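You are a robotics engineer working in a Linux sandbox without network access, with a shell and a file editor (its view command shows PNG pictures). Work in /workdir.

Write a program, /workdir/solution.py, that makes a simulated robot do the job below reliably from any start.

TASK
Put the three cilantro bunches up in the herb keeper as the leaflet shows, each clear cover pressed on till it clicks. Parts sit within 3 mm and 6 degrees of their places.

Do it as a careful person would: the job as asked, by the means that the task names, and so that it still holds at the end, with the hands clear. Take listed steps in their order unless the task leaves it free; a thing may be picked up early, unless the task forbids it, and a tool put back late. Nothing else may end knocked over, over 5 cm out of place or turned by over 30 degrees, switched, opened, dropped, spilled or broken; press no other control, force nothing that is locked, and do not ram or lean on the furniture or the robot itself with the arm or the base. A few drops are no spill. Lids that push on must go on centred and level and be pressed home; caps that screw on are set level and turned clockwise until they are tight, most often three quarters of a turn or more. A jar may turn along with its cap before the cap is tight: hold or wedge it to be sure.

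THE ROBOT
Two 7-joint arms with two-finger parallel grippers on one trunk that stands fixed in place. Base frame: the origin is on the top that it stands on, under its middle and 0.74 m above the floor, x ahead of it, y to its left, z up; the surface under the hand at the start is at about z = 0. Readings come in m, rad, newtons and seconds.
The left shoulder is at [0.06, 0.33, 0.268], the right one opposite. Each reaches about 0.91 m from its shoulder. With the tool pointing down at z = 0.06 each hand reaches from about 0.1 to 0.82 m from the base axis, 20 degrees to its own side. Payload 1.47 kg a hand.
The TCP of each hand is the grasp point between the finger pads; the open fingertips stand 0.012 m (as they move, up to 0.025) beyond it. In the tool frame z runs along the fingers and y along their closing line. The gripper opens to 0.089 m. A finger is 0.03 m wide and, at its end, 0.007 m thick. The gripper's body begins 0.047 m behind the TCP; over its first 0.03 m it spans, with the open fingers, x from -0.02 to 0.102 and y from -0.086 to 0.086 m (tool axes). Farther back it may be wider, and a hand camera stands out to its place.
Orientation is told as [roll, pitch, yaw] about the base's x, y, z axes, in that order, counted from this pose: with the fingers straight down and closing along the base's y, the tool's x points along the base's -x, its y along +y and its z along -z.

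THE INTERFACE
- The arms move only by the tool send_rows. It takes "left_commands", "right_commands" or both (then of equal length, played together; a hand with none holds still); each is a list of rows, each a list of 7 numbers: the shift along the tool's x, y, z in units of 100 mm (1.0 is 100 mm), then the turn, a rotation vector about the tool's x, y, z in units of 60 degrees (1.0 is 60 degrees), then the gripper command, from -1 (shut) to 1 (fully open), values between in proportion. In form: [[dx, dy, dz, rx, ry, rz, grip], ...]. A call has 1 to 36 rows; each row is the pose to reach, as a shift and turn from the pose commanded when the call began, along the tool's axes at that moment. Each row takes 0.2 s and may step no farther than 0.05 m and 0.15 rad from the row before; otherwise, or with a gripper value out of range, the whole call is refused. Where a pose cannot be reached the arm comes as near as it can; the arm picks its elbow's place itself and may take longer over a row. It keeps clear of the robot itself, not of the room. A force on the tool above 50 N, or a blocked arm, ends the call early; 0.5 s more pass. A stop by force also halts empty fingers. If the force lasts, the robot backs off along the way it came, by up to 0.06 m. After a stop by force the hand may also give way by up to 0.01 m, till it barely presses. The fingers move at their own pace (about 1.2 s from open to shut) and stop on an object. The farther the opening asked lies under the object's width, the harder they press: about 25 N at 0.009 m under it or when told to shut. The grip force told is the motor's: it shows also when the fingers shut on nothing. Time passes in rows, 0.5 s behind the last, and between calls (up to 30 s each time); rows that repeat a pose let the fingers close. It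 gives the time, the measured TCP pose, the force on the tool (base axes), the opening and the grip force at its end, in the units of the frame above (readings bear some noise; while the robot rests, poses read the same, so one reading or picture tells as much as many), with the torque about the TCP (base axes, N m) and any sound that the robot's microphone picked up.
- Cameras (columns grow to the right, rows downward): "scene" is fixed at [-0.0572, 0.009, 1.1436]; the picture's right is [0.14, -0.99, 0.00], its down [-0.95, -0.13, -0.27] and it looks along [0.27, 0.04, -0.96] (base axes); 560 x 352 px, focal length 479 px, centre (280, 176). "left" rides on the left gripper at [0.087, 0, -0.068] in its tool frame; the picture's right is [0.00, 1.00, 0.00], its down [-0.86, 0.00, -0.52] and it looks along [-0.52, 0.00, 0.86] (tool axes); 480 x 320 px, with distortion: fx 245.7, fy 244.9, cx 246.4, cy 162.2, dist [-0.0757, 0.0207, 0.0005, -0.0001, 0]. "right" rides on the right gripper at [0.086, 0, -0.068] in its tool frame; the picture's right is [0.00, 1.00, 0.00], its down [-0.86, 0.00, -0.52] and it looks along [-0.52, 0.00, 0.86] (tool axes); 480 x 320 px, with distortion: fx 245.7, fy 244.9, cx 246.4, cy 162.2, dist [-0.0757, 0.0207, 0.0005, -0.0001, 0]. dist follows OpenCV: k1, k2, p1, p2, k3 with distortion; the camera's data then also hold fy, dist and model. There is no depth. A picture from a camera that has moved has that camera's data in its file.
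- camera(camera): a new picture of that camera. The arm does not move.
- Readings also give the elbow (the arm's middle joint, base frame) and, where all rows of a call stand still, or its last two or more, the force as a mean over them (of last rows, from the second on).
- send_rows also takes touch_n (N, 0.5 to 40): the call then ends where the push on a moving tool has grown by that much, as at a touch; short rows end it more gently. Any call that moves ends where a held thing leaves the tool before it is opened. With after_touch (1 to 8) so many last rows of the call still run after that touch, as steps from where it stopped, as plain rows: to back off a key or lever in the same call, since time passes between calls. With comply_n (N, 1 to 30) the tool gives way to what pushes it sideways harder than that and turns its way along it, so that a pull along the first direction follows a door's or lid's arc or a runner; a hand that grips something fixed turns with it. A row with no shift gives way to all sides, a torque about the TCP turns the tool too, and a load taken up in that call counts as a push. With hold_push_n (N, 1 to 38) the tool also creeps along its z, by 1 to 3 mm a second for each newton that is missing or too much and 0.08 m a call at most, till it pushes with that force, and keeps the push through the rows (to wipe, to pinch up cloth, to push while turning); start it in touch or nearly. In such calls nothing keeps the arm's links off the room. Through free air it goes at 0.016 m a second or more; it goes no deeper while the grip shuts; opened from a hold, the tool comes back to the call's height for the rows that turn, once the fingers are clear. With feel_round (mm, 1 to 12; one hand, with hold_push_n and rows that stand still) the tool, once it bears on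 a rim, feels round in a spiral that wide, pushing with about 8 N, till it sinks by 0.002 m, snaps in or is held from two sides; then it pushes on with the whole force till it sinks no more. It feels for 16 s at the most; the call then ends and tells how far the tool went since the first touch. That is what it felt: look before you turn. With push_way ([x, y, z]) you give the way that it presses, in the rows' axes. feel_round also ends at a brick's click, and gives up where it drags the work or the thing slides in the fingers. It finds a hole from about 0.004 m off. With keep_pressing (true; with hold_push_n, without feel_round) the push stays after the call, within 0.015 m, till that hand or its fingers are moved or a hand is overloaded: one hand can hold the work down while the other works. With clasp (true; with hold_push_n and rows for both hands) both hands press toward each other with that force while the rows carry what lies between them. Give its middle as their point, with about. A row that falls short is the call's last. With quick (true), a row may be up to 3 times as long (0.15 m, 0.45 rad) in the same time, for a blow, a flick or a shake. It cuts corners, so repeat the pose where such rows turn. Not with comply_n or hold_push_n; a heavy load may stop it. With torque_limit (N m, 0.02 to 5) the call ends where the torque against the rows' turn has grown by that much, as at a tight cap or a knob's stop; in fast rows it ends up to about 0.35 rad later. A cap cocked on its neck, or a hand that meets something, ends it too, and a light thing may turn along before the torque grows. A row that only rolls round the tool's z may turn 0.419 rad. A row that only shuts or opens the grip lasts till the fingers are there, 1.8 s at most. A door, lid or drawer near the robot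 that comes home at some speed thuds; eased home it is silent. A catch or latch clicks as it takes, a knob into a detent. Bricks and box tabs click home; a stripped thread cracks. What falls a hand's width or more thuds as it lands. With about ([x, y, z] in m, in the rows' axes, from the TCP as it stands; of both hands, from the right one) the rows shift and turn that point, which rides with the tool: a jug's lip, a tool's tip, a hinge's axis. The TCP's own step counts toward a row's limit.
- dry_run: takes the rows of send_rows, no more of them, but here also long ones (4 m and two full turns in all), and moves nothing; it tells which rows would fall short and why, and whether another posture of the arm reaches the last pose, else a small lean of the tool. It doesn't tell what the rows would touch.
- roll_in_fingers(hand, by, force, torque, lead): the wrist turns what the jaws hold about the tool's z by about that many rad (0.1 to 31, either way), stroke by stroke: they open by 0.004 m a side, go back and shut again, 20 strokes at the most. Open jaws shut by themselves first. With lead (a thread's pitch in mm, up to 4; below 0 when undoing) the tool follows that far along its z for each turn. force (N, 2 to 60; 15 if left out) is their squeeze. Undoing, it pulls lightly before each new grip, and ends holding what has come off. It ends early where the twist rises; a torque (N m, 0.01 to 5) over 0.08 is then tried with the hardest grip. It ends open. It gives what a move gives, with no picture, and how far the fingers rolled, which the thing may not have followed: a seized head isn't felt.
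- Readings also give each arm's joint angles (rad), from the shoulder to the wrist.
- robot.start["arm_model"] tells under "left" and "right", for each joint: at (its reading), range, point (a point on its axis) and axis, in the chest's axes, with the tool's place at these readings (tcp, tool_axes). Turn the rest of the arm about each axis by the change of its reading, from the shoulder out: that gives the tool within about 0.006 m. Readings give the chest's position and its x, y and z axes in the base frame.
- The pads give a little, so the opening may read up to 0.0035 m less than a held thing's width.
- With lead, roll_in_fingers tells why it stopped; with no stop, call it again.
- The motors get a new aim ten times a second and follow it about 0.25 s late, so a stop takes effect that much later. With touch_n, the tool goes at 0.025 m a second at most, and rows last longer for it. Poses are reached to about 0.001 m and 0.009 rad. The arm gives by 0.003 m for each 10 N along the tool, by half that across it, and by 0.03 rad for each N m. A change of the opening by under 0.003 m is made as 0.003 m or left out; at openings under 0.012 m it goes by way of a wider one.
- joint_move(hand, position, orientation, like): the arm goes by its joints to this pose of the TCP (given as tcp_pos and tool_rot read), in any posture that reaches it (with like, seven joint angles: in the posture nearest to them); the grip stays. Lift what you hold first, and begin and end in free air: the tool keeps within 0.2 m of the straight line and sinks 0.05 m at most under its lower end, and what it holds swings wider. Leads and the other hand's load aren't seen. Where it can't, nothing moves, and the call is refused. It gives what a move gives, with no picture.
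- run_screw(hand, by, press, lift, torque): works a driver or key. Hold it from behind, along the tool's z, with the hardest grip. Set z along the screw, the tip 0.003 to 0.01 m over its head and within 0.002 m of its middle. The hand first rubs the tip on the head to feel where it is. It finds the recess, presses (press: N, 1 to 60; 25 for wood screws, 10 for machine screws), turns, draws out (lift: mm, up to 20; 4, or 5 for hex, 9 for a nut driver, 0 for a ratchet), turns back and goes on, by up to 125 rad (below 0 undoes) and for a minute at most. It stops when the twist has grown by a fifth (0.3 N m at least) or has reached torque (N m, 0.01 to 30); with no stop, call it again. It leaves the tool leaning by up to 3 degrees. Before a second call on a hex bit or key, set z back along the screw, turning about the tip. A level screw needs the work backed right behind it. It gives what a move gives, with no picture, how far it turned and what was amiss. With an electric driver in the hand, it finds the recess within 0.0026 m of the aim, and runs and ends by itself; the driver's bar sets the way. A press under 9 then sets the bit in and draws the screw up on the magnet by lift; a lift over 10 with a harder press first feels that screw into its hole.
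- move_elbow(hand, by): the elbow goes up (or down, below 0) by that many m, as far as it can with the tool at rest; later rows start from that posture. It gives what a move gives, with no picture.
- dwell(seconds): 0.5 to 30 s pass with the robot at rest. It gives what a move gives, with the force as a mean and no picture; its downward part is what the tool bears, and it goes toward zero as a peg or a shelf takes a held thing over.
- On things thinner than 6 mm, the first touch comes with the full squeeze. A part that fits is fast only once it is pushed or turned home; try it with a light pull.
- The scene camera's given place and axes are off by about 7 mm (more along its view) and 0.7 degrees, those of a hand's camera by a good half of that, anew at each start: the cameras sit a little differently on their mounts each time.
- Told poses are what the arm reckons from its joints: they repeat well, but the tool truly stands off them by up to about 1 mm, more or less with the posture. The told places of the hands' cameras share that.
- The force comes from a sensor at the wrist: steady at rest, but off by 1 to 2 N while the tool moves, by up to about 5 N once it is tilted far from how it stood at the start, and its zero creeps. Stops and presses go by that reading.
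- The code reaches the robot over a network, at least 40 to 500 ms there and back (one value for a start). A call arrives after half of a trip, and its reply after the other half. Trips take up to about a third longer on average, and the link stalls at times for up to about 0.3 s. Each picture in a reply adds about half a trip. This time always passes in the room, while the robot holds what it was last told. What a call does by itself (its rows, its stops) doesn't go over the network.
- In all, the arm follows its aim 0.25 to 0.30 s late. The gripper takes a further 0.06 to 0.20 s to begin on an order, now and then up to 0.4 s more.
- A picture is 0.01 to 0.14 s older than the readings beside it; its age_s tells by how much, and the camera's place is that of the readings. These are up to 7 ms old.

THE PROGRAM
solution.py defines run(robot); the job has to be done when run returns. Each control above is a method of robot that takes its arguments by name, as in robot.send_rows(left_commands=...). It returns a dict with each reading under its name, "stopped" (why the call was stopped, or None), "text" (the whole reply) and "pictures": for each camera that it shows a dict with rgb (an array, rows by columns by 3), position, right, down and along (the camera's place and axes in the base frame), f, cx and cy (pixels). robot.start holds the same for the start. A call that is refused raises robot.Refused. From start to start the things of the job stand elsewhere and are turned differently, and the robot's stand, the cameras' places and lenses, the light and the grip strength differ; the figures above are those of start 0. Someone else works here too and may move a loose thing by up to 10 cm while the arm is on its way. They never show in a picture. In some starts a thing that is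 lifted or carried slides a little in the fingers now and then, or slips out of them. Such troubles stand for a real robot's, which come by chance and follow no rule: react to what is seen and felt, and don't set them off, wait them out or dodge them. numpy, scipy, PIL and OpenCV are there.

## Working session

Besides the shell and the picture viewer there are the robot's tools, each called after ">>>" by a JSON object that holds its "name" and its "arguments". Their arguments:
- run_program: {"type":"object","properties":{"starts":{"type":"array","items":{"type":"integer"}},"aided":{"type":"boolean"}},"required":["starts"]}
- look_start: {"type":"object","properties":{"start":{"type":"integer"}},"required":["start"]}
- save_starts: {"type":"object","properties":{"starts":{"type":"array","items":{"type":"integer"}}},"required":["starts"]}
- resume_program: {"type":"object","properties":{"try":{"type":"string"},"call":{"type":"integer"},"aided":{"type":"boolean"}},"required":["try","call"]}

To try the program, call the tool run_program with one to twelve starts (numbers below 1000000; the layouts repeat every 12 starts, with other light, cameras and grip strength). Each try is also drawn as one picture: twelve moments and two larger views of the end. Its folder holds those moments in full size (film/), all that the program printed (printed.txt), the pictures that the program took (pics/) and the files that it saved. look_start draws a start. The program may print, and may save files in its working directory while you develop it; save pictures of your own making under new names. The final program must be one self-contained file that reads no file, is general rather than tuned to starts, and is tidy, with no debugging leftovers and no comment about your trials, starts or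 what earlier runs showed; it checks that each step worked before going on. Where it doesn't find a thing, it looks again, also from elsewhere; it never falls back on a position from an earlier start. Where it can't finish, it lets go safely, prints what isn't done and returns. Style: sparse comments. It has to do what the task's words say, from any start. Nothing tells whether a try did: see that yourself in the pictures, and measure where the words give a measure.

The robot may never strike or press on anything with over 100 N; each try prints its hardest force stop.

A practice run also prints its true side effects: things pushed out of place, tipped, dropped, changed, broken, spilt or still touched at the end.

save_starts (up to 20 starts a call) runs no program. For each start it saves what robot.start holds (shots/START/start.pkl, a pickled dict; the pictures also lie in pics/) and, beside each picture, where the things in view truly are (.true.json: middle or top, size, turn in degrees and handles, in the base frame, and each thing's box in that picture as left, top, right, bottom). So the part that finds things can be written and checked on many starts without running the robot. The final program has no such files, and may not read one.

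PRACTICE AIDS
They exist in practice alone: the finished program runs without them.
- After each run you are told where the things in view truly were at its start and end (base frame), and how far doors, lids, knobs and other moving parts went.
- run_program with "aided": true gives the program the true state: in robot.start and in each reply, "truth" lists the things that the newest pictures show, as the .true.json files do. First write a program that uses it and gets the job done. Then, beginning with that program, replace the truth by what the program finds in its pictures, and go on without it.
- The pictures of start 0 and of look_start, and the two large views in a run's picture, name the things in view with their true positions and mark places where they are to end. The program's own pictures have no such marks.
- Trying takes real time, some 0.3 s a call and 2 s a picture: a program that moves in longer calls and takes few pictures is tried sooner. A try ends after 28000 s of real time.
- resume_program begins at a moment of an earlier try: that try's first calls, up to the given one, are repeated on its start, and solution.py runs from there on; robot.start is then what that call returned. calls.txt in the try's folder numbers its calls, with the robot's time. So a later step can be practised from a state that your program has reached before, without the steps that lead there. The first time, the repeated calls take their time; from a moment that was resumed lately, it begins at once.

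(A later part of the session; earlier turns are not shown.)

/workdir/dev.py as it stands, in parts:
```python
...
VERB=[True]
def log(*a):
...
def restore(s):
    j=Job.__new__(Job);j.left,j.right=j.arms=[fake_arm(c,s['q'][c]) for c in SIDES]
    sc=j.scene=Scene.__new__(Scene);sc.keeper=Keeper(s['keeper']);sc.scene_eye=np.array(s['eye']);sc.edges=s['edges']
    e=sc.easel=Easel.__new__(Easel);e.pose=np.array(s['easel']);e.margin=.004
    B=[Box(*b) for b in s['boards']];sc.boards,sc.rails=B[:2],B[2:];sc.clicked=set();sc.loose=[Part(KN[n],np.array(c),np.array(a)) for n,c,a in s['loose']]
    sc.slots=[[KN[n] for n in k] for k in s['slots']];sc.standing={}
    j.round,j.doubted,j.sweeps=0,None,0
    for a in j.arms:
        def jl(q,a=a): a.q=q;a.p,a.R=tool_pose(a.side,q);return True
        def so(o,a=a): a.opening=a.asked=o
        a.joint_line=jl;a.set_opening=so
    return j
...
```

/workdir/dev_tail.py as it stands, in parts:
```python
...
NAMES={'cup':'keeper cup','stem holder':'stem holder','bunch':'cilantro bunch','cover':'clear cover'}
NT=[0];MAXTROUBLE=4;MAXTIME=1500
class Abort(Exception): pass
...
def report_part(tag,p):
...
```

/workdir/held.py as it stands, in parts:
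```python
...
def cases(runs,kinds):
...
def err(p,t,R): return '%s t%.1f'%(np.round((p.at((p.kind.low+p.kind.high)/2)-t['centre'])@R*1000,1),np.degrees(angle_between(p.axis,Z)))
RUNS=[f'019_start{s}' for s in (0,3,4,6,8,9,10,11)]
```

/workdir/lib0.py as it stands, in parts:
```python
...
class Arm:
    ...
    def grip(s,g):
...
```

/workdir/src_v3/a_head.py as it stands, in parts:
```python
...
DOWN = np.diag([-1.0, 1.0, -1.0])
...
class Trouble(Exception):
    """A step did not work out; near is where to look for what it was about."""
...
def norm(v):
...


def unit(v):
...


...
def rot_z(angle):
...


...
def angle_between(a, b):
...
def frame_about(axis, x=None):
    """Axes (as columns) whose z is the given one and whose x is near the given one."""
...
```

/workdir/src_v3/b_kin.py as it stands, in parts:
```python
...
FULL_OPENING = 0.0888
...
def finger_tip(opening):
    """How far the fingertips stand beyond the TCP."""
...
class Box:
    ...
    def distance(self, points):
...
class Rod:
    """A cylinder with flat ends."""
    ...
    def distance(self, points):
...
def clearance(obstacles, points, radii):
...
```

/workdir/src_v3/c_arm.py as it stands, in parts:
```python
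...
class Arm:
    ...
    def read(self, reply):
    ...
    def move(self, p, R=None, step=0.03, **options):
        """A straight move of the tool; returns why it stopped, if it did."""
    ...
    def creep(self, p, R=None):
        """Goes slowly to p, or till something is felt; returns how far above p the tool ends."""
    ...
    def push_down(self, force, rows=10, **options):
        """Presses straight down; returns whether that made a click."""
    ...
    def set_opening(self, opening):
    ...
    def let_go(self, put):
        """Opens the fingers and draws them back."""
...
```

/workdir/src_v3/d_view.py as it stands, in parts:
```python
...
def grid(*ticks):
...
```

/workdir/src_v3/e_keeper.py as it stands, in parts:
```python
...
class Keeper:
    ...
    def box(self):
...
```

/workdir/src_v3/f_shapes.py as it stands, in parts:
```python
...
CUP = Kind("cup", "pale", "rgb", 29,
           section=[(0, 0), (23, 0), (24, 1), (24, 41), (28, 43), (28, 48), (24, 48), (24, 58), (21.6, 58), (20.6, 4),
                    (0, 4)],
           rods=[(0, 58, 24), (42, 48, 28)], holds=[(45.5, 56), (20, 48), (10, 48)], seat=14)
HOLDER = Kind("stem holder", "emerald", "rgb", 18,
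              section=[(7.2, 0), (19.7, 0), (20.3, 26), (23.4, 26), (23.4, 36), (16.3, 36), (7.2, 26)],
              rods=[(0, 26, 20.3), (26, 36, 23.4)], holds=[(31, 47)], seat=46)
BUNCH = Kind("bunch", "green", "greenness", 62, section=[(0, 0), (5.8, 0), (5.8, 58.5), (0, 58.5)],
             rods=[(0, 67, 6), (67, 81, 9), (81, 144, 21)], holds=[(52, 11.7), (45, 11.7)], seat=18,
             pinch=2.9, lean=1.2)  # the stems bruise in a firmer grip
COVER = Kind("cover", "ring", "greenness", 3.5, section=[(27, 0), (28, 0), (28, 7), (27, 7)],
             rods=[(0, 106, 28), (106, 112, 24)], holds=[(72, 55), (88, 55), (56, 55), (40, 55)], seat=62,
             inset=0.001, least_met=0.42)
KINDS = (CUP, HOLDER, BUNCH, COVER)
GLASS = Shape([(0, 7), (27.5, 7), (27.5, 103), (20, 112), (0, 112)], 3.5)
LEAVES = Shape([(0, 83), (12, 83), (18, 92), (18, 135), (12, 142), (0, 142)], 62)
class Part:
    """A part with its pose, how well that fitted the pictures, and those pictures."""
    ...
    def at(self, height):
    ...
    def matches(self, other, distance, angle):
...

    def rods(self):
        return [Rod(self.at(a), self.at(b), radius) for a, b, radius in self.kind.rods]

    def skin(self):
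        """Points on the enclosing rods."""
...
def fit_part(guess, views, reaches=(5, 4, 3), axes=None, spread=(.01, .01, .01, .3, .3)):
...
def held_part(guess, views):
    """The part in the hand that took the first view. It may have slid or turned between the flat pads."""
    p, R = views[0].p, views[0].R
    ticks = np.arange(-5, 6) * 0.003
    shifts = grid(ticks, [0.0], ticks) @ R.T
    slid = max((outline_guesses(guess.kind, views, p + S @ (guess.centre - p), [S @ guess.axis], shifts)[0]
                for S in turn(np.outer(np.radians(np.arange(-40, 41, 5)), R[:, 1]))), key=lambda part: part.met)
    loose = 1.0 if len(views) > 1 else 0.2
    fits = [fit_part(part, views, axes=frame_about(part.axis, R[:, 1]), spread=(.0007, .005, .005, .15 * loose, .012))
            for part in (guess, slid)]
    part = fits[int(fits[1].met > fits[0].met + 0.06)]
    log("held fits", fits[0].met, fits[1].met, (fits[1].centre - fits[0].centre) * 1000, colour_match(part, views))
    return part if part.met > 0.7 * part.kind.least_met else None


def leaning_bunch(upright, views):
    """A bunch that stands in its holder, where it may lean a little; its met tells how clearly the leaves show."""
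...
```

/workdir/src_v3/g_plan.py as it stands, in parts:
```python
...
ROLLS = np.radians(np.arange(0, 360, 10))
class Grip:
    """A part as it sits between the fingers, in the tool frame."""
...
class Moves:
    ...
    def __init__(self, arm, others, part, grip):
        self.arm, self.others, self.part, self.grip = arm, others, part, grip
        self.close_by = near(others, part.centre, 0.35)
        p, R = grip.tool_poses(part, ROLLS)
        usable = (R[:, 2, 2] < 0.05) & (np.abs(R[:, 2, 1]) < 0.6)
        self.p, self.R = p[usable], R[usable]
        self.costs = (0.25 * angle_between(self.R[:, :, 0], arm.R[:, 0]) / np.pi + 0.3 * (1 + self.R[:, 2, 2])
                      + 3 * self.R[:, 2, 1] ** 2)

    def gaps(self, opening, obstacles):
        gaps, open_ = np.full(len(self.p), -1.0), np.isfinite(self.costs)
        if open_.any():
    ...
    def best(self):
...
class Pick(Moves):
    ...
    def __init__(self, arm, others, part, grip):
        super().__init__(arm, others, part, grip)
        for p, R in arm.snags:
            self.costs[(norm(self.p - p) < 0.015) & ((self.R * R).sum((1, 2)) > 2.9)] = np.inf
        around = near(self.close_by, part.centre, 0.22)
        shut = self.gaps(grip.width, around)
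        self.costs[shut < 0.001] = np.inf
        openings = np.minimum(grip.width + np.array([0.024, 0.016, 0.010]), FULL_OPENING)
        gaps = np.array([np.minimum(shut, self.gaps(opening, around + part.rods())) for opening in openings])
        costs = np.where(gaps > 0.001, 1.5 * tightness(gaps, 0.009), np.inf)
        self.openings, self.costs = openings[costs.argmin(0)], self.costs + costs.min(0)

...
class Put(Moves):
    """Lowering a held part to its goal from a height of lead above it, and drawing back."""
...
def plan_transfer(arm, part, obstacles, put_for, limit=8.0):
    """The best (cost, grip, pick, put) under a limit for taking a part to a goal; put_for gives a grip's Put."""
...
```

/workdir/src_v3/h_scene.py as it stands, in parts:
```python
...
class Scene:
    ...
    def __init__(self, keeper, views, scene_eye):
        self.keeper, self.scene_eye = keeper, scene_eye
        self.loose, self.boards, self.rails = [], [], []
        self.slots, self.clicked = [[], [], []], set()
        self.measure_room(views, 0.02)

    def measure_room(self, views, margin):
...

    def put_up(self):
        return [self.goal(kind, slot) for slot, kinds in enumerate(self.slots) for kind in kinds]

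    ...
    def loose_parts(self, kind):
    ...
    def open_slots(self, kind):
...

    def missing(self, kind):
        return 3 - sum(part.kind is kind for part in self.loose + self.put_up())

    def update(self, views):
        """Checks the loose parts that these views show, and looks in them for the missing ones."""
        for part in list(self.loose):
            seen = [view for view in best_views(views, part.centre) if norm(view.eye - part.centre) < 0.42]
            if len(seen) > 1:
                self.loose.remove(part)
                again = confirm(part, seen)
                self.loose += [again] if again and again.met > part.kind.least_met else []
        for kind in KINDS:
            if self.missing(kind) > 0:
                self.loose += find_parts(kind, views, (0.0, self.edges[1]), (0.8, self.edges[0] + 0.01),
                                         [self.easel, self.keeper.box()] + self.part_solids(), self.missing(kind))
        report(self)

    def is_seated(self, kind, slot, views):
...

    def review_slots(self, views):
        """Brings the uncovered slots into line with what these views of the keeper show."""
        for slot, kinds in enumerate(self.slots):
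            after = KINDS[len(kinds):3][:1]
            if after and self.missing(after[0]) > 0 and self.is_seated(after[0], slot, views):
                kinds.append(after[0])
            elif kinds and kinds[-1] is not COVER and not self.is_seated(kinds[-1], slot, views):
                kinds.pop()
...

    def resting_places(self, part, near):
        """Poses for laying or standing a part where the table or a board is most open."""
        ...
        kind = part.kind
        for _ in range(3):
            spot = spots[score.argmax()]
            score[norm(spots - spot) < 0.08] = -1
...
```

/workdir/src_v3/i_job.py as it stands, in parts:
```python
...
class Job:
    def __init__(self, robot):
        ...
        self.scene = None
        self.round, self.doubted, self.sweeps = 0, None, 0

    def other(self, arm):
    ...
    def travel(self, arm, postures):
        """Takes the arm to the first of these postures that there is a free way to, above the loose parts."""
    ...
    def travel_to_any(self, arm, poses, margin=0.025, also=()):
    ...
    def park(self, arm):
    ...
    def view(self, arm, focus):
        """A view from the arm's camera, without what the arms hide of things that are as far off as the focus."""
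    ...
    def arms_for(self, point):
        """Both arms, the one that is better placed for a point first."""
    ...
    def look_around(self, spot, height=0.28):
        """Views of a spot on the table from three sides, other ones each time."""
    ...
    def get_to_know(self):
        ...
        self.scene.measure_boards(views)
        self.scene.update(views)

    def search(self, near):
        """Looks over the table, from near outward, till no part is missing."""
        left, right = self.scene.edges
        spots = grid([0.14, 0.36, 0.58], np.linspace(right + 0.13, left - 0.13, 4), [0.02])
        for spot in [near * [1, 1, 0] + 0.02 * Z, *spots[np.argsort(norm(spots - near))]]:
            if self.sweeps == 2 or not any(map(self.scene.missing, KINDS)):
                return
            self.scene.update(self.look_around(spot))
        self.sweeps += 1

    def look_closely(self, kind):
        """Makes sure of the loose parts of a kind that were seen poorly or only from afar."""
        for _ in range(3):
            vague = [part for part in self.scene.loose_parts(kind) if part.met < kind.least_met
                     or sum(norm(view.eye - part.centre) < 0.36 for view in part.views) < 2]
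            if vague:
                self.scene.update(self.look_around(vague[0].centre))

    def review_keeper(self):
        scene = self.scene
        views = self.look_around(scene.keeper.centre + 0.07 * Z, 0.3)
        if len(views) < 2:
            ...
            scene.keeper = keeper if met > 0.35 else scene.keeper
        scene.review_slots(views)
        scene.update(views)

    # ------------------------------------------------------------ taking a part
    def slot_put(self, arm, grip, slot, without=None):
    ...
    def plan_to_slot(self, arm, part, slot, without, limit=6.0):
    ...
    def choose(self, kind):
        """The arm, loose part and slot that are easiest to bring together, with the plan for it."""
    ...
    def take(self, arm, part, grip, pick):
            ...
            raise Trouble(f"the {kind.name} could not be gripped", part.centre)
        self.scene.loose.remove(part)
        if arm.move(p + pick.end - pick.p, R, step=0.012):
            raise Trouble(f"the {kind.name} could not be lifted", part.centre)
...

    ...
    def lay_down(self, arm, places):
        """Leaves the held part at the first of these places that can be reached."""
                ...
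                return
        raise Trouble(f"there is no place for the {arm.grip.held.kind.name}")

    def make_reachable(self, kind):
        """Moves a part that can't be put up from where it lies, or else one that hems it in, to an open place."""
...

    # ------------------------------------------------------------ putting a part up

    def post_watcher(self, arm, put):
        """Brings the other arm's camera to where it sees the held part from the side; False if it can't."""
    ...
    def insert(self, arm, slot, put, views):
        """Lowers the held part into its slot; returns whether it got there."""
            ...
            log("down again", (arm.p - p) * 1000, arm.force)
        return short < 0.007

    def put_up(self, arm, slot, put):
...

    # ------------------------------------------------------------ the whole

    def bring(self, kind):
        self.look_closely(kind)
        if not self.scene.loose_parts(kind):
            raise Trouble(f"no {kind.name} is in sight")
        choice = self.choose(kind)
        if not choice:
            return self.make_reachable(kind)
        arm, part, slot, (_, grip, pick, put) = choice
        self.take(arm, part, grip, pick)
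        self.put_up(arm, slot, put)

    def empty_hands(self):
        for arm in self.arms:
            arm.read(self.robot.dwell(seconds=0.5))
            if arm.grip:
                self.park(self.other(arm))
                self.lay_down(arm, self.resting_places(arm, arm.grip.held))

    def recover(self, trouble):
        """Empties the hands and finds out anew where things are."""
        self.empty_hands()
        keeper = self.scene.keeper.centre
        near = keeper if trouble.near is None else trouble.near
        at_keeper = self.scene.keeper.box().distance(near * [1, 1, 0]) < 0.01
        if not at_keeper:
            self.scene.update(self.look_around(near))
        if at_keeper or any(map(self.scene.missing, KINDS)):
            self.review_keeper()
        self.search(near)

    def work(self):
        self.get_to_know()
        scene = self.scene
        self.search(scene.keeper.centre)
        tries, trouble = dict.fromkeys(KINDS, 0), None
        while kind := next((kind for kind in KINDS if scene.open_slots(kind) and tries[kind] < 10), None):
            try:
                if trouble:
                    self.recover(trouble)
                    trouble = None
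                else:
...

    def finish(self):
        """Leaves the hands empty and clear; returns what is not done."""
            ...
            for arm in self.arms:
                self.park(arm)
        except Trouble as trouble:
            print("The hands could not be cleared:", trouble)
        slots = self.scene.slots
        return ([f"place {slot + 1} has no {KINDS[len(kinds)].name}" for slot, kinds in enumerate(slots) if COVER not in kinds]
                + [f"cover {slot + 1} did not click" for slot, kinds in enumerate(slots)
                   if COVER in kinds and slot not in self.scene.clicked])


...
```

```bash
cd /workdir && cat > t.py <<'E'
exec(open('held.py').read())
VERB[0]=False
for run,pics,g,views,t in cases(RUNS+['015_start2','015_start7','015_start1','015_start5'],['cup','stem holder','cover']):
    p=held_part(g,views) or g;R=views[0].R
    q=fit_part(p,views,axes=frame_about(p.axis,R[:,1]),spread=(.003,.005,.005,.1,.1))
    if t['tilt']>1 or abs(q.met-p.met)>.04 or angle_between(p.axis,q.axis)>.035 or p.met<.4:
      print(run[2:3],run[9:],g.kind.name[:3],pics,'lean %d'%np.degrees(angle_between(-g.axis,R[:,2])),'true',t['tilt'],'guess',err(g,t,R),'est',err(p,t,R),'%.2f'%p.met,'free',err(q,t,R),'%.2f'%q.met)
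E
python3 t.py 2>&1 | tail -60
```

```text
9 0 cup [26, 27] lean 0 true 0 guess [ 1.8  0.8 -0.6] t0.2 est [ 0.7  0.5 -1.1] t1.5 0.49 free [-0.4  0.4 -0.3] t1.6 0.41
9 0 cup [31, 32] lean 14 true 0 guess [ 0.7 -0.1 -1.3] t0.2 est [ 0.  -0.4 -1.1] t0.4 0.61 free [-0.1 -0.8 -1.1] t1.7 0.51
9 0 cov [66, 67] lean 45 true 2 guess [-1.2  0.4 -2. ] t0.1 est [ 0.8  1.2 -0.5] t0.3 0.41 free [ 1.1  1.3 -1.4] t1.0 0.40
9 0 cov [73, 74] lean 55 true 1 guess [ 1. -0.  1.] t0.1 est [ 2.2  0.4 -2. ] t1.6 0.30 free [ 2.7  0.8 -1.5] t1.1 0.30
9 0 cov [76, 77] lean 75 true 1 guess [-0.1 -1.1  3.8] t0.1 est [-0.1 -1.1  3.8] t0.1 1.00 free [ 0.9 -0.3 -0.1] t0.5 0.60
9 3 cup [26, 27] lean 0 true 2 guess [-1.1 -0.9 -8.5] t0.2 est [-0.3 -0.5 -0.6] t1.0 0.67 free [-0.3 -0.4 -0.6] t1.2 0.67
9 4 cov [106, 107] lean 75 true 0 guess [ 2.4 -1.2 -0.2] t0.1 est [ 2.4 -1.2 -0.2] t0.1 1.00 free [1.7 4.8 2.1] t0.6 0.63
9 6 cup [33, 34] lean 44 true 2 guess [-1.4 -0.5  0.2] t0.1 est [-1.2 -0.2  0.5] t1.4 0.57 free [-1.2 -0.2  0.5] t1.8 0.57
9 6 cov [84, 85] lean 55 true 2 guess [ 3.4 -1.5 -0.5] t0.2 est [ 2.2 -1.4 -2.3] t0.9 0.33 free [ 2.4 -1.9 -3. ] t0.8 0.36
9 8 cup [26, 27] lean 44 true 1 guess [-0.8  0.7 -0.3] t0.2 est [-0.6  0.5 -0.5] t0.5 0.59 free [-0.8  0.5 -0.8] t1.1 0.53
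9 8 cov [83, 84] lean 75 true 0 guess [ 2.6 -1.1  0.8] t0.2 est [-0.1 -0.9 -3.9] t3.3 0.31 free [-0.8 -1.5 -1.9] t1.3 0.33
9 9 cup [31, 32] lean 14 true 1 guess [ 0.5  0.1 -1.4] t0.1 est [ 0.6  0.2 -1.2] t0.6 0.65 free [ 0.3  0.5 -1.1] t0.9 0.56
9 10 cup [30, 31] lean 44 true 1 guess [-0.6 -0.3 -0.5] t0.2 est [-0.9 -0.6 -0.8] t0.8 0.57 free [-0.8 -0.4 -2.2] t3.3 0.47
9 10 cov [80, 81] lean 55 true 1 guess [-0.1  1.9 -0.3] t0.0 est [-0.5  1.2  0.6] t2.8 0.37 free [-0.3 -0.1 -0.3] t2.5 0.38
9 11 cup [35, 36] lean 44 true 5 guess [-0.9  2.5  0.8] t0.0 est [-0.9  2.5  0.8] t0.0 1.00 free [-1.1 -0.  -0.4] t4.6 0.52
9 11 cov [165, 166] lean 75 true 0 guess [ 0.7 -0.5 -1.9] t0.4 est [-1.7  0.4  0.8] t1.8 0.36 free [-1.3  0.5 -2. ] t0.9 0.28
5 2 cov [90, 91] lean 55 true 2 guess [-1.  -1.7 -3.1] t0.2 est [ 0.4 -2.3 -1.7] t0.9 0.38 free [ 0.6 -1.3 -2.1] t1.6 0.40
5 2 cov [317, 318] lean 55 true 1 guess [ 0.7  0.5 -1.2] t0.1 est [ 2.   1.5 -2.9] t1.6 0.37 free [ 2.   1.7 -2.9] t1.7 0.37
5 7 cup [21, 22] lean 0 true 1 guess [-0.5 -0.7 -1.3] t0.1 est [-1.4 -0.8  0. ] t2.2 0.53 free [-2.  -0.9  0.5] t2.6 0.56
5 7 cup [31, 32] lean 45 true 2 guess [-0.6  0.4  0.4] t0.1 est [ 0.9 -0.1 -1.1] t2.6 0.60 free [ 0.9 -0.1 -1.1] t2.7 0.60
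5 7 cov [88, 89] lean 0 true 4 guess [-2.3 -0.1 -0.8] t0.1 est [4.3 0.6 0.8] t7.6 0.52 free [4.2 1.2 0.7] t7.6 0.53
5 7 cov [462, 463] lean 0 true 3 guess [-1.2 -0.2  0.3] t0.1 est [2.7 0.4 1. ] t4.8 0.40 free [2.3 0.8 1. ] t4.6 0.40
5 1 ste [36, 37] lean 14 true 0 guess [-1.6  0.4 -0.8] t0.2 est [-1.2  0.5 -0.4] t0.8 0.58 free [-0.9  0.6 -0.3] t0.1 0.67
5 1 cov [93, 94] lean 30 true 2 guess [ 0.9 -0.4 -1.7] t0.2 est [ 0.6 -1.6 -1.8] t0.8 0.44 free [ 0.5 -2.  -1.7] t1.0 0.45
5 1 cov [140, 141] lean 55 true 1 guess [ 1.8 -0.1  0. ] t0.2 est [ 1.5  0.  -0.6] t0.7 0.39 free [ 1.3  0.5 -0.4] t0.7 0.39
5 5 cup [68, 69] lean 55 true 3 guess [-0.8  0.7 -1.3] t0.3 est [-0.7 -0.  -2.8] t3.1 0.46 free [-0.7 -0.  -3. ] t3.7 0.47
5 5 cup [85, 86] lean 44 true 1 guess [-2.2 -1.   0.7] t0.4 est [-2.2 -1.   0.7] t0.4 1.00 free [-1.  -0.5  0.1] t3.3 0.42
5 5 cup [123, 124] lean 14 true 4 guess [ 1.8  1.9 -0.2] t0.0 est [ 3.   2.1 -0.8] t7.0 0.48 free [ 1.7  1.3 -0.7] t5.8 0.46
5 5 cup [140, 141] lean 14 true 0 guess [-0.9  0.6 -0.3] t0.1 est [-1.   0.5  1.7] t1.6 0.62 free [-1.6 -0.1  1.7] t3.2 0.50
```

```bash
cd /workdir && cat > ed.py <<'E'
def rep(f,a,b,n=1):
    s=open('src/'+f).read();assert s.count(a)==n,(f,s.count(a),a[:60]);open('src/'+f,'w').write(s.replace(a,b))
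def between(f,a,b,new):
    s=open('src/'+f).read();i=s.index(a);j=s.index(b,i) if b else len(s);open('src/'+f,'w').write(s[:i]+new+s[j:])
E
cat > t.py <<'E'
from ed import *
F='f_shapes.py'
rep(F,'''    part = fits[int(fits[1].met > fits[0].met + 0.06)]
''','''    part = fits[int(fits[1].met > fits[0].met + 0.06)]
    if part.kind in (CUP, HOLDER) and len(views) > 1:  # a narrow flange can also cock between them
        cocked = fit_part(part, views, spread=(.005, .005, .005, .1, .1))
        log("cocked", cocked.met, np.degrees(angle_between(cocked.axis, part.axis)))
        part = cocked if cocked.met > part.met + 0.06 else part
''')
rep(F,'''    def rods(self):
        return [Rod(self.at(a)''','''    def can_roll(self):
        return self.kind is not BUNCH and abs(self.axis[2]) < 0.5

    def rods(self):
        return [Rod(self.at(a)''')
G='g_plan.py'
rep(G,'''                      + 3 * self.R[:, 2, 1] ** 2)
''','''                      + 3 * self.R[:, 2, 1] ** 2)
        for p, R in arm.snags:
            self.costs[(norm(self.p - p) < 0.015) & ((self.R * R).sum((1, 2)) > 2.85)] += 2.0
''')
rep(G,'''        for p, R in arm.snags:
            self.costs[(norm(self.p - p) < 0.015) & ((self.R * R).sum((1, 2)) > 2.9)] = np.inf
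''','')
H='h_scene.py'
rep(H,'''        self.slots, self.clicked = [[], [], []], set()
''','''        self.slots, self.clicked = [[], [], []], set()
        self.lost_at = keeper.centre
''')
rep(H,'''    def missing(self, kind):
        return 3 - sum(part.kind is kind for part in self.loose + self.put_up())
''','''    def missing(self, *kinds):
        return 3 * len(kinds) - sum(part.kind in kinds for part in self.loose + self.put_up())

    def remove(self, taken):
        """Notes that a part is taken; round things near it may roll then, and have to be seen anew."""
        self.loose.remove(taken)
        for part in self.loose:
            if part.can_roll() and norm(part.centre - taken.centre) < 0.35:
                part.views = []

    def roll_to_edge(self, part):
        """How far a part on the herb board would have to roll to drop off it and run on to the table's far edge."""
        way = unit(np.cross(part.axis, Z))
        runs = np.arange(-0.005, 0.3, 0.002)
        path = part.at((part.kind.low + part.kind.high) / 2) * [1, 1, 0] + runs[:, None] * way * np.sign(way[0])
        on_board = self.boards[1].distance(path) < 0
        return runs[on_board.argmin()] if part.can_roll() and abs(way[0]) > 0.5 and on_board[0] else np.inf
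''')
rep(H,'''                self.loose += [again] if again and again.met > part.kind.least_met else []
''','''                if again and again.met > part.kind.least_met:
                    self.loose.append(again)
                else:
                    self.lost_at = part.centre
''')
between(H,'    def review_slots','    def resting_places','')
rep(H,'        for _ in range(3):\n            spot = spots','        for _ in range(4):\n            spot = spots')
J='i_job.py'
rep(J,'self.round, self.doubted, self.sweeps = 0, None, 0','self.round, self.doubted, self.unfound = 0, None, 0\n        self.tries = dict.fromkeys(KINDS, 0)')
between(J,'    def search(self','    def review_keeper','''    def search(self, near):
        """Looks over the table, from near outward, for the parts that went missing since the last search."""
        left, right = self.scene.edges
        spots = grid([0.14, 0.36, 0.58], np.linspace(right + 0.13, left - 0.13, 4), [0.02])
        for spot in [near * [1, 1, 0] + 0.02 * Z, *spots[np.argsort(norm(spots - near))]]:
            if self.scene.missing(*KINDS) > self.unfound:
                self.scene.update(self.look_around(spot))
        self.unfound = self.scene.missing(*KINDS)

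    def look_closely(self, kind):
        """Makes sure of the parts that may have moved, and of those of a kind that were seen poorly or from afar."""
        for _ in range(3):
            vague = [part for part in self.scene.loose if not part.views or part.kind is kind and (
                part.met < kind.least_met or sum(norm(view.eye - part.centre) < 0.36 for view in part.views) < 2)]
            if not vague:
                return
            together = [part.centre for part in vague if norm(part.centre - vague[0].centre) < 0.2]
            self.scene.update(self.look_around(np.mean(together, 0)))
            self.search(self.scene.lost_at)

''')
rep(J,'''        scene.review_slots(views)
        scene.update(views)
''','''        scene.update(views)
        for slot, kinds in enumerate(scene.slots):
            following = KINDS[len(kinds):3][:1]
            if scene.missing(*following) > 0 and scene.is_seated(*following, slot, views):
                kinds.extend(following)
            elif kinds and COVER not in kinds and not scene.is_seated(kinds[-1], slot, views):
                self.press_home(self.right if slot else self.left, slot)
        log("slots", [len(kinds) for kinds in scene.slots])
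''')
rep(J,'        self.scene.loose.remove(part)\n','        self.scene.remove(part)\n')
between(J,'    def make_reachable','    # ------------------------------------------------------------ putting','''    def shift(self, part, places, suits=lambda arm, place: True):
        """Moves a loose part to the first of the places(arm) that suits; returns whether there was a way to."""
        for arm in self.arms_for(part.centre):
            self.park(self.other(arm))
            obstacles = self.obstacles(arm, part)
            for place in places(arm):
                plan = plan_transfer(arm, part, obstacles, lambda grip: Put(arm, obstacles, place, grip, 0.11))
                if plan and suits(arm, place):
                    self.take(arm, part, *plan[1:3])
                    self.lay_down(arm, [place, *self.resting_places(arm, part)])
                    return True
        return False

    def make_reachable(self, kind):
        """Moves a part that can't be put up from where it lies, or else one that hems it in, to an open place."""
        parts, slot = self.scene.loose_parts(kind), self.scene.open_slots(kind)[0]
        around = [other for other in self.scene.loose if other not in parts
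                  and any(clearance(other.rods(), part.skin(), 0.0) < 0.05 for part in parts)]
        for part in parts + around:
            if self.shift(part, lambda arm: self.resting_places(arm, part),
                          lambda arm, place: part in around or self.plan_to_slot(arm, place, slot, part)):
                return
        raise Trouble(f"no {kind.name} can be reached", parts[0].centre)

    def secure_cover(self):
        """Stands up the cover that would roll off the table most easily when the herb board is jogged."""
        self.look_closely(COVER)
        cover = min(self.scene.loose_parts(COVER), key=self.scene.roll_to_edge, default=None)
        log("runs", [self.scene.roll_to_edge(part) for part in self.scene.loose_parts(COVER)])
        if cover and self.scene.roll_to_edge(cover) < 0.06:
            self.shift(cover, lambda arm: sorted(self.resting_places(arm, cover),
                                                 key=lambda place: (place.can_roll(), round(abs(place.axis[1])))))

''')
rep(J,'''        return short < 0.007
''','''        return short < (0.012 if kind is BUNCH else 0.007)
''')
between(J,'    def put_up(self','    # ------------------------------------------------------------ the whole','''    def measure_grip(self, arm, lookers):
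        """Finds how the part sits in the fingers; returns the views, and whether it sits about as was thought."""
        guess = arm.grip.part(arm.p, arm.R)
        views = [self.view(looker, guess.centre) for looker in lookers]
        seen = held_part(guess, views) or guess
        arm.grip = Grip(Part(seen.kind, (seen.centre - arm.p) @ arm.R, seen.axis @ arm.R), arm.grip.width)
        log("hold", (seen.centre - guess.centre) * 1000, np.degrees(angle_between(seen.axis, guess.axis)))
        report_part("held", seen)
        return views, seen.matches(guess, 0.006, 0.1)

    def put_up(self, arm, slot, put):
        scene, kind, watcher = self.scene, arm.grip.held.kind, self.other(arm)
        for attempt in range(4):
            self.park(watcher)
            if attempt or not self.travel(arm, put.postures):
                put = self.slot_put(arm, arm.grip, slot).best()
                if not put or not self.travel(arm, put.postures):
                    raise Trouble(f"there is no way to the keeper with the {kind.name}")
            log("put", slot, put.cost, put.R[:, 2], put.R[:, 0])
            lookers = [arm, watcher] if self.post_watcher(arm, put) else [arm]
            views, as_planned = self.measure_grip(arm, lookers)
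            if as_planned:
                if self.insert(arm, slot, put, views):
                    break
                arm.snags.append((put.p, put.R))
                arm.move(np.r_[arm.p[:2], put.start[2]], step=0.01)
        else:
            raise Trouble(f"the {kind.name} does not go into its place")
        if kind is COVER and (arm.push_down(13) or arm.push_down(20)):
            scene.clicked.add(slot)
        scene.slots[slot].append(kind)
        arm.let_go(put)
        arm.snags.clear()
        goal = scene.goal(kind, slot)
        if kind is COVER:
            seated = slot in scene.clicked
        else:
            seated = scene.is_seated(kind, slot, [self.view(looker, goal.centre) for looker in lookers])
        if not seated and not self.press_home(arm, slot):
            raise Trouble(f"the {kind.name} is not in its place", goal.centre)

    def press_home(self, arm, slot):
        """Presses a slot's top part home with the fingertips; if it isn't felt to be there, strikes it off the slot."""
        kind, seated = self.scene.slots[slot][-1], False
        if kind in RIM_OPENING:
            self.park(self.other(arm))
            top = self.scene.goal(kind, slot).at(kind.high) + finger_tip(RIM_OPENING[kind]) * Z
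            above = top + (0.06 if kind is COVER else 0.08) * Z
            if not self.travel_to_any(arm, [(above, R @ DOWN) for R in rot_z(ROLLS[::3])]):
                raise Trouble(f"there is no way to the top of the {kind.name}")
            arm.set_opening(RIM_OPENING[kind])
            arm.move(top + 0.025 * Z, step=0.005, touch_n=4) or arm.creep(top - 0.007 * Z)
            log("top", kind.name, (arm.p - top) * 1000)
            if -0.004 < arm.p[2] - top[2] < 0.015:
                if any(arm.push_down(force) for force in ((13, 22, 34) if kind is COVER else (10,))):
                    self.scene.clicked.add(slot)
                seated = arm.p[2] - top[2] < (0.006 if kind is COVER else 0.002)
                log("pressed", (arm.p - top) * 1000)
            arm.move(above, step=0.015)
        if not seated:
            self.scene.slots[slot].pop()
        return seated

''')
between(J,'    def bring(self','    def finish','''    def bring(self, kind):
        self.look_closely(kind)
        if not self.scene.loose_parts(kind):
            self.tries[kind] += 3
            self.unfound = 0
            raise Trouble(f"no {kind.name} is in sight", self.scene.lost_at)
        choice = self.choose(kind)
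        if not choice:
            return self.make_reachable(kind)
        arm, part, slot, (_, grip, pick, put) = choice
        self.take(arm, part, grip, pick)
        self.put_up(arm, slot, put)

    def empty_hands(self):
        for arm in self.arms:
            arm.read(self.robot.dwell(seconds=0.5))
            if arm.grip:
                self.park(self.other(arm))
                self.lay_down(arm, self.resting_places(arm, arm.grip.held))

    def recover(self, trouble):
        """Empties the hands and finds out anew where things are."""
        self.empty_hands()
        near = self.scene.keeper.centre if trouble.near is None else trouble.near
        at_keeper = self.scene.keeper.box().distance(near * [1, 1, 0]) < 0.01
        if not at_keeper:
            self.scene.update(self.look_around(near))
        if at_keeper or self.scene.missing(*KINDS) > self.unfound:
            self.review_keeper()
        self.search(near)

    def attempt(self, step, *arguments):
        """Runs a step, and after trouble gets back to a known state."""
        for _ in range(5):
            try:
                return step(*arguments)
            except Trouble as trouble:
                log("TROUBLE", trouble, trouble.near)
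                step, arguments = self.recover, [trouble]
        raise arguments[0]

    def work(self):
        self.get_to_know()
        self.attempt(self.search, self.scene.keeper.centre)
        while kind := next((kind for kind in KINDS if self.scene.open_slots(kind) and self.tries[kind] < 12), None):
            if kind is BUNCH and not self.tries[kind]:
                self.attempt(self.secure_cover)
            self.tries[kind] += 1
            self.attempt(self.bring, kind)

''')
rep(F,'''GLASS = Shape''','''RIM_OPENING = {CUP: 0.04, HOLDER: 0.034, COVER: 0.0}  # that sets the fingertips on a part's top
GLASS = Shape''')
E
python3 t.py && sed -i 's/j.round,j.doubted,j.sweeps=0,None,0/j.round,j.doubted,j.unfound=0,None,0;j.tries=dict.fromkeys(KINDS,0);sc.lost_at=sc.keeper.centre/' dev.py && python3 - <<'E'
s=open('/workdir/sim.py').read()
s=s.replace("    for kind in KINDS:\n","    for kind in KINDS:\n        if kind is BUNCH: t=time.time();print('  runs',[round(j.scene.roll_to_edge(p),3) for p in j.scene.loose_parts(COVER)]);j.secure_cover();print('%.0fs'%(time.time()-t))\n")
open('/workdir/sim.py','w').write(s)
E
(python3 sim.py 019_start9 019_start4 019_start11 > o1.txt 2>&1 &) ; python3 sim.py 019_start6 019_start10 015_start1 > o2.txt 2>&1; sleep 5; cat o1.txt o2.txt | grep -v "take left" | cut -c1-170
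```

```text
019_start9
  runs [inf, np.float64(0.087), np.float64(0.017)]
  take right cover [ 0.47 -0.42  0.04] grip 2.35 pick 1.27 [ 0.97  0.   -0.26] LAY [ 0.58 -0.43  0.  ] [0. 0. 1.] 12s
  take right bunch [ 0.29 -0.3   0.03] grip 0.21 pick 0.62 [-0.97  0.   -0.26] slot 0 put 1.80 [-0.74  0.62 -0.26]  8s
  take right bunch [ 0.29 -0.38  0.03] grip 0.66 pick 0.62 [-0.97  0.   -0.26] slot 1 put 1.36 [-0.74  0.62 -0.26]  3s
  take right bunch [ 0.28 -0.46  0.03] grip 0.65 pick 1.06 [-0.91  0.   -0.42] slot 2 put 1.34 [-0.78  0.45 -0.42]  4s
  take right cover [ 0.58 -0.43  0.  ] grip 0.50 pick 0.27 [ 0.  0. -1.] slot 0 put 0.50 [ 0.  0. -1.]  9s
  take right cover [ 0.43 -0.31  0.04] grip 1.10 pick 1.02 [-0.91  0.   -0.42] slot 1 put 2.04 [-0.89  0.16 -0.42]  4s
  take right cover [ 0.38 -0.26  0.04] grip 0.85 pick 0.59 [-0.82  0.   -0.57] slot 2 put 0.47 [-0.81  0.14 -0.57]  2s
019_start4
  runs [np.float64(0.027), np.float64(0.029), inf]
  take right cover [ 0.49 -0.41  0.04] grip 0.85 pick 0.66 [-0.82  0.   -0.57] LAY [ 0.58 -0.33  0.  ] [0. 0. 1.] 2s
  take right bunch [ 0.28 -0.39  0.03] grip 0.65 pick 0.66 [-0.91  0.   -0.42] slot 0 put 1.52 [-0.45  0.78 -0.42]  37s
  take right bunch [ 0.29 -0.46  0.03] grip 0.21 pick 0.59 [-0.97  0.   -0.26] slot 1 put 1.48 [-0.62  0.74 -0.26]  4s
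  take right bunch [ 0.28 -0.31  0.03] grip 0.65 pick 0.87 [-0.91  0.   -0.42] slot 2 put 1.31 [-0.78  0.45 -0.42]  7s
  take right cover [ 0.58 -0.33  0.  ] grip 0.50 pick 0.23 [ 0.  0. -1.] slot 0 put 0.43 [ 0.  0. -1.]  18s
  take right cover [ 0.36 -0.29  0.04] grip 0.93 pick 0.68 [-0.71  0.   -0.71] slot 1 put 0.44 [-0.35  0.61 -0.71]  10s
  take right cover [ 0.52 -0.44  0.04] grip 1.40 pick 1.07 [-0.97  0.   -0.26] slot 2 put 0.55 [-0.62  0.74 -0.26]  2s
019_start11
  runs [np.float64(0.027), np.float64(0.061), np.float64(0.041)]
  take right cover [ 0.44 -0.52  0.04] grip 2.00 pick 1.19 [ 0.82  0.   -0.57] LAY [ 0.58 -0.35  0.  ] [0. 0. 1.] 6s
  take right bunch [ 0.28 -0.36  0.03] grip 0.21 pick 0.58 [-0.97  0.   -0.26] slot 0 put 1.76 [-0.74  0.62 -0.26]  11s
  take right bunch [ 0.28 -0.29  0.03] grip 0.21 pick 0.87 [-0.97  0.   -0.26] slot 1 put 1.34 [-0.84  0.48 -0.26]  3s
  take right bunch [ 0.28 -0.44  0.03] grip 0.65 pick 0.60 [-0.91  0.   -0.42] slot 2 put 1.87 [-0.89  0.16 -0.42]  5s
  take right cover [ 0.58 -0.35  0.  ] grip 0.50 pick 0.33 [ 0.  0. -1.] slot 0 put 0.49 [ 0.  0. -1.]  11s
  take right cover [ 0.49 -0.22  0.04] grip 1.29 pick 0.51 [-0.82  0.   -0.57] slot 1 put 1.28 [ 0.82 -0.   -0.57]  7s
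  take right cover [ 0.44 -0.33  0.04] grip 1.20 pick 0.42 [-0.97  0.   -0.26] slot 2 put 0.85 [-0.84  0.48 -0.26]  3s
019_start6
  take right cup [0.16 0.21 0.03] grip 2.10 pick 0.80 [ 0.97  0.   -0.26] slot 1 put 2.64 [ 0.33 -0.91 -0.26] NO WATCHER 22s
  runs [np.float64(0.019), np.float64(0.079), np.float64(0.047)]
  take right cover [ 0.48 -0.46  0.04] grip 0.85 pick 0.66 [-0.82  0.   -0.57] LAY [ 0.58 -0.37  0.  ] [0. 0. 1.] 6s
  take right bunch [ 0.29 -0.32  0.03] grip 0.65 pick 0.71 [-0.91  0.   -0.42] slot 0 put 1.50 [-0.45  0.78 -0.42]  32s
  take right bunch [ 0.28 -0.47  0.03] grip 0.65 pick 0.56 [-0.91  0.   -0.42] slot 1 put 1.34 [-0.58  0.69 -0.42]  5s
  take right bunch [ 0.28 -0.39  0.03] grip 0.21 pick 0.78 [-0.97  0.   -0.26] slot 2 put 1.47 [-0.17  0.95 -0.26]  3s
  take right cover [ 0.58 -0.37  0.  ] grip 0.50 pick 0.25 [ 0.  0. -1.] slot 0 put 0.58 [ 0.  0. -1.]  7s
  take right cover [ 0.42 -0.53  0.04] grip 0.93 pick 0.28 [-0.71  0.   -0.71] slot 1 put 0.46 [-0.35  0.61 -0.71]  2s
  take right cover [ 0.47 -0.23  0.04] grip 0.90 pick 0.60 [-0.91  0.   -0.42] slot 2 put 0.46 [-0.45  0.78 -0.42]  2s
019_start10
  runs [np.float64(0.053), np.float64(0.023), np.float64(0.009)]
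  take right cover [ 0.46 -0.18  0.04] grip 0.85 pick 0.75 [-0.82  0.   -0.57] LAY [ 0.58 -0.27  0.  ] [0. 0. 1.] 7s
  take right bunch [ 0.28 -0.29  0.03] grip 0.65 pick 0.59 [-0.91  0.   -0.42] slot 0 put 1.78 [-0.45  0.78 -0.42]  42s
  take right bunch [ 0.28 -0.37  0.03] grip 0.21 pick 0.61 [-0.97  0.   -0.26] slot 1 put 1.57 [-0.62  0.74 -0.26]  3s
  take right bunch [ 0.28 -0.44  0.03] grip 0.21 pick 0.86 [-0.97  0.   -0.26] slot 2 put 1.37 [-0.62  0.74 -0.26]  2s
  take right cover [ 0.58 -0.27  0.  ] grip 0.50 pick 0.29 [ 0.  0. -1.] slot 0 put 0.50 [ 0.  0. -1.]  16s
  take right cover [ 0.43 -0.45  0.04] grip 1.40 pick 1.13 [ 0.82  0.   -0.57] slot 1 put 0.62 [ 0.82  0.   -0.57]  4s
  take right cover [ 0.45 -0.35  0.04] grip 0.90 pick 1.04 [-0.91  0.   -0.42] slot 2 put 0.86 [-0.85  0.31 -0.42]  3s
015_start1
  runs [np.float64(0.103), inf, np.float64(0.017)]
  take right cover [ 0.44 -0.55  0.04] grip 0.69 pick 0.83 [-0.5   0.   -0.87] LAY [ 0.58 -0.27  0.  ] [0. 0. 1.] 2s
  take right bunch [ 0.29 -0.3   0.03] grip 0.65 pick 0.48 [-0.91  0.   -0.42] slot 0 put 1.44 [-0.69  0.58 -0.42]  12s
  take right bunch [ 0.29 -0.37  0.03] grip 0.46 pick 0.51 [ 0.97  0.   -0.26] slot 1 put 1.94 [-0.48  0.84 -0.26]  11s
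  take right bunch [ 0.29 -0.45  0.03] grip 0.46 pick 0.65 [ 0.97  0.   -0.26] slot 2 put 1.41 [-0.62  0.74 -0.26]  4s
  take right cover [ 0.58 -0.27  0.  ] grip 0.50 pick 0.28 [ 0.  0. -1.] slot 0 put 0.50 [ 0.  0. -1.]  13s
  take right cover [ 0.45 -0.22  0.03] grip 1.18 pick 0.61 [ 0.71  0.   -0.71] slot 1 put 0.47 [-0.7   0.12 -0.71]  4s
  take right cover [ 0.42 -0.24  0.04] grip 0.90 pick 0.36 [-0.91  0.   -0.42] slot 2 put 0.97 [-0.45  0.78 -0.42]  3s
```

```bash
cd /workdir && cat > t.py <<'E'
from ed import *
H='h_scene.py';J='i_job.py'
between(H,'    def roll_to_edge','    def update','''    def roll_to_edge(self, part):
        """How far a part that lies on the herb board would have to roll to drop off its far edge."""
        board, middle = self.boards[1], part.at((part.kind.low + part.kind.high) / 2)
        forward = abs(part.axis @ board.R[:, 1])
        if not part.can_roll() or forward < 0.5 or board.distance(middle * [1, 1, 0]) > 0.02:
            return np.inf
        return (board.half[0] - (middle - board.centre) @ board.R[:, 0]) / forward

''')
rep(J,'self.scene.roll_to_edge(cover) < 0.06:','self.scene.roll_to_edge(cover) < 0.055:')
rep(J,'''        raise Trouble(f"there is no place for the {arm.grip.held.kind.name}")
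''','''        self.park(arm)
        start = arm.p
        arm.creep(start * [1, 1, 0])
        arm.grip = None
        arm.set_opening(FULL_OPENING)
        arm.move(start)
        raise Trouble("a part was set down just anywhere", start)
''')
E
python3 t.py; sed -i 's/MAXTROUBLE=4;MAXTIME=1500/MAXTROUBLE=6;MAXTIME=2300/' dev_tail.py; ./mk.sh
```

```text
(no output)
```

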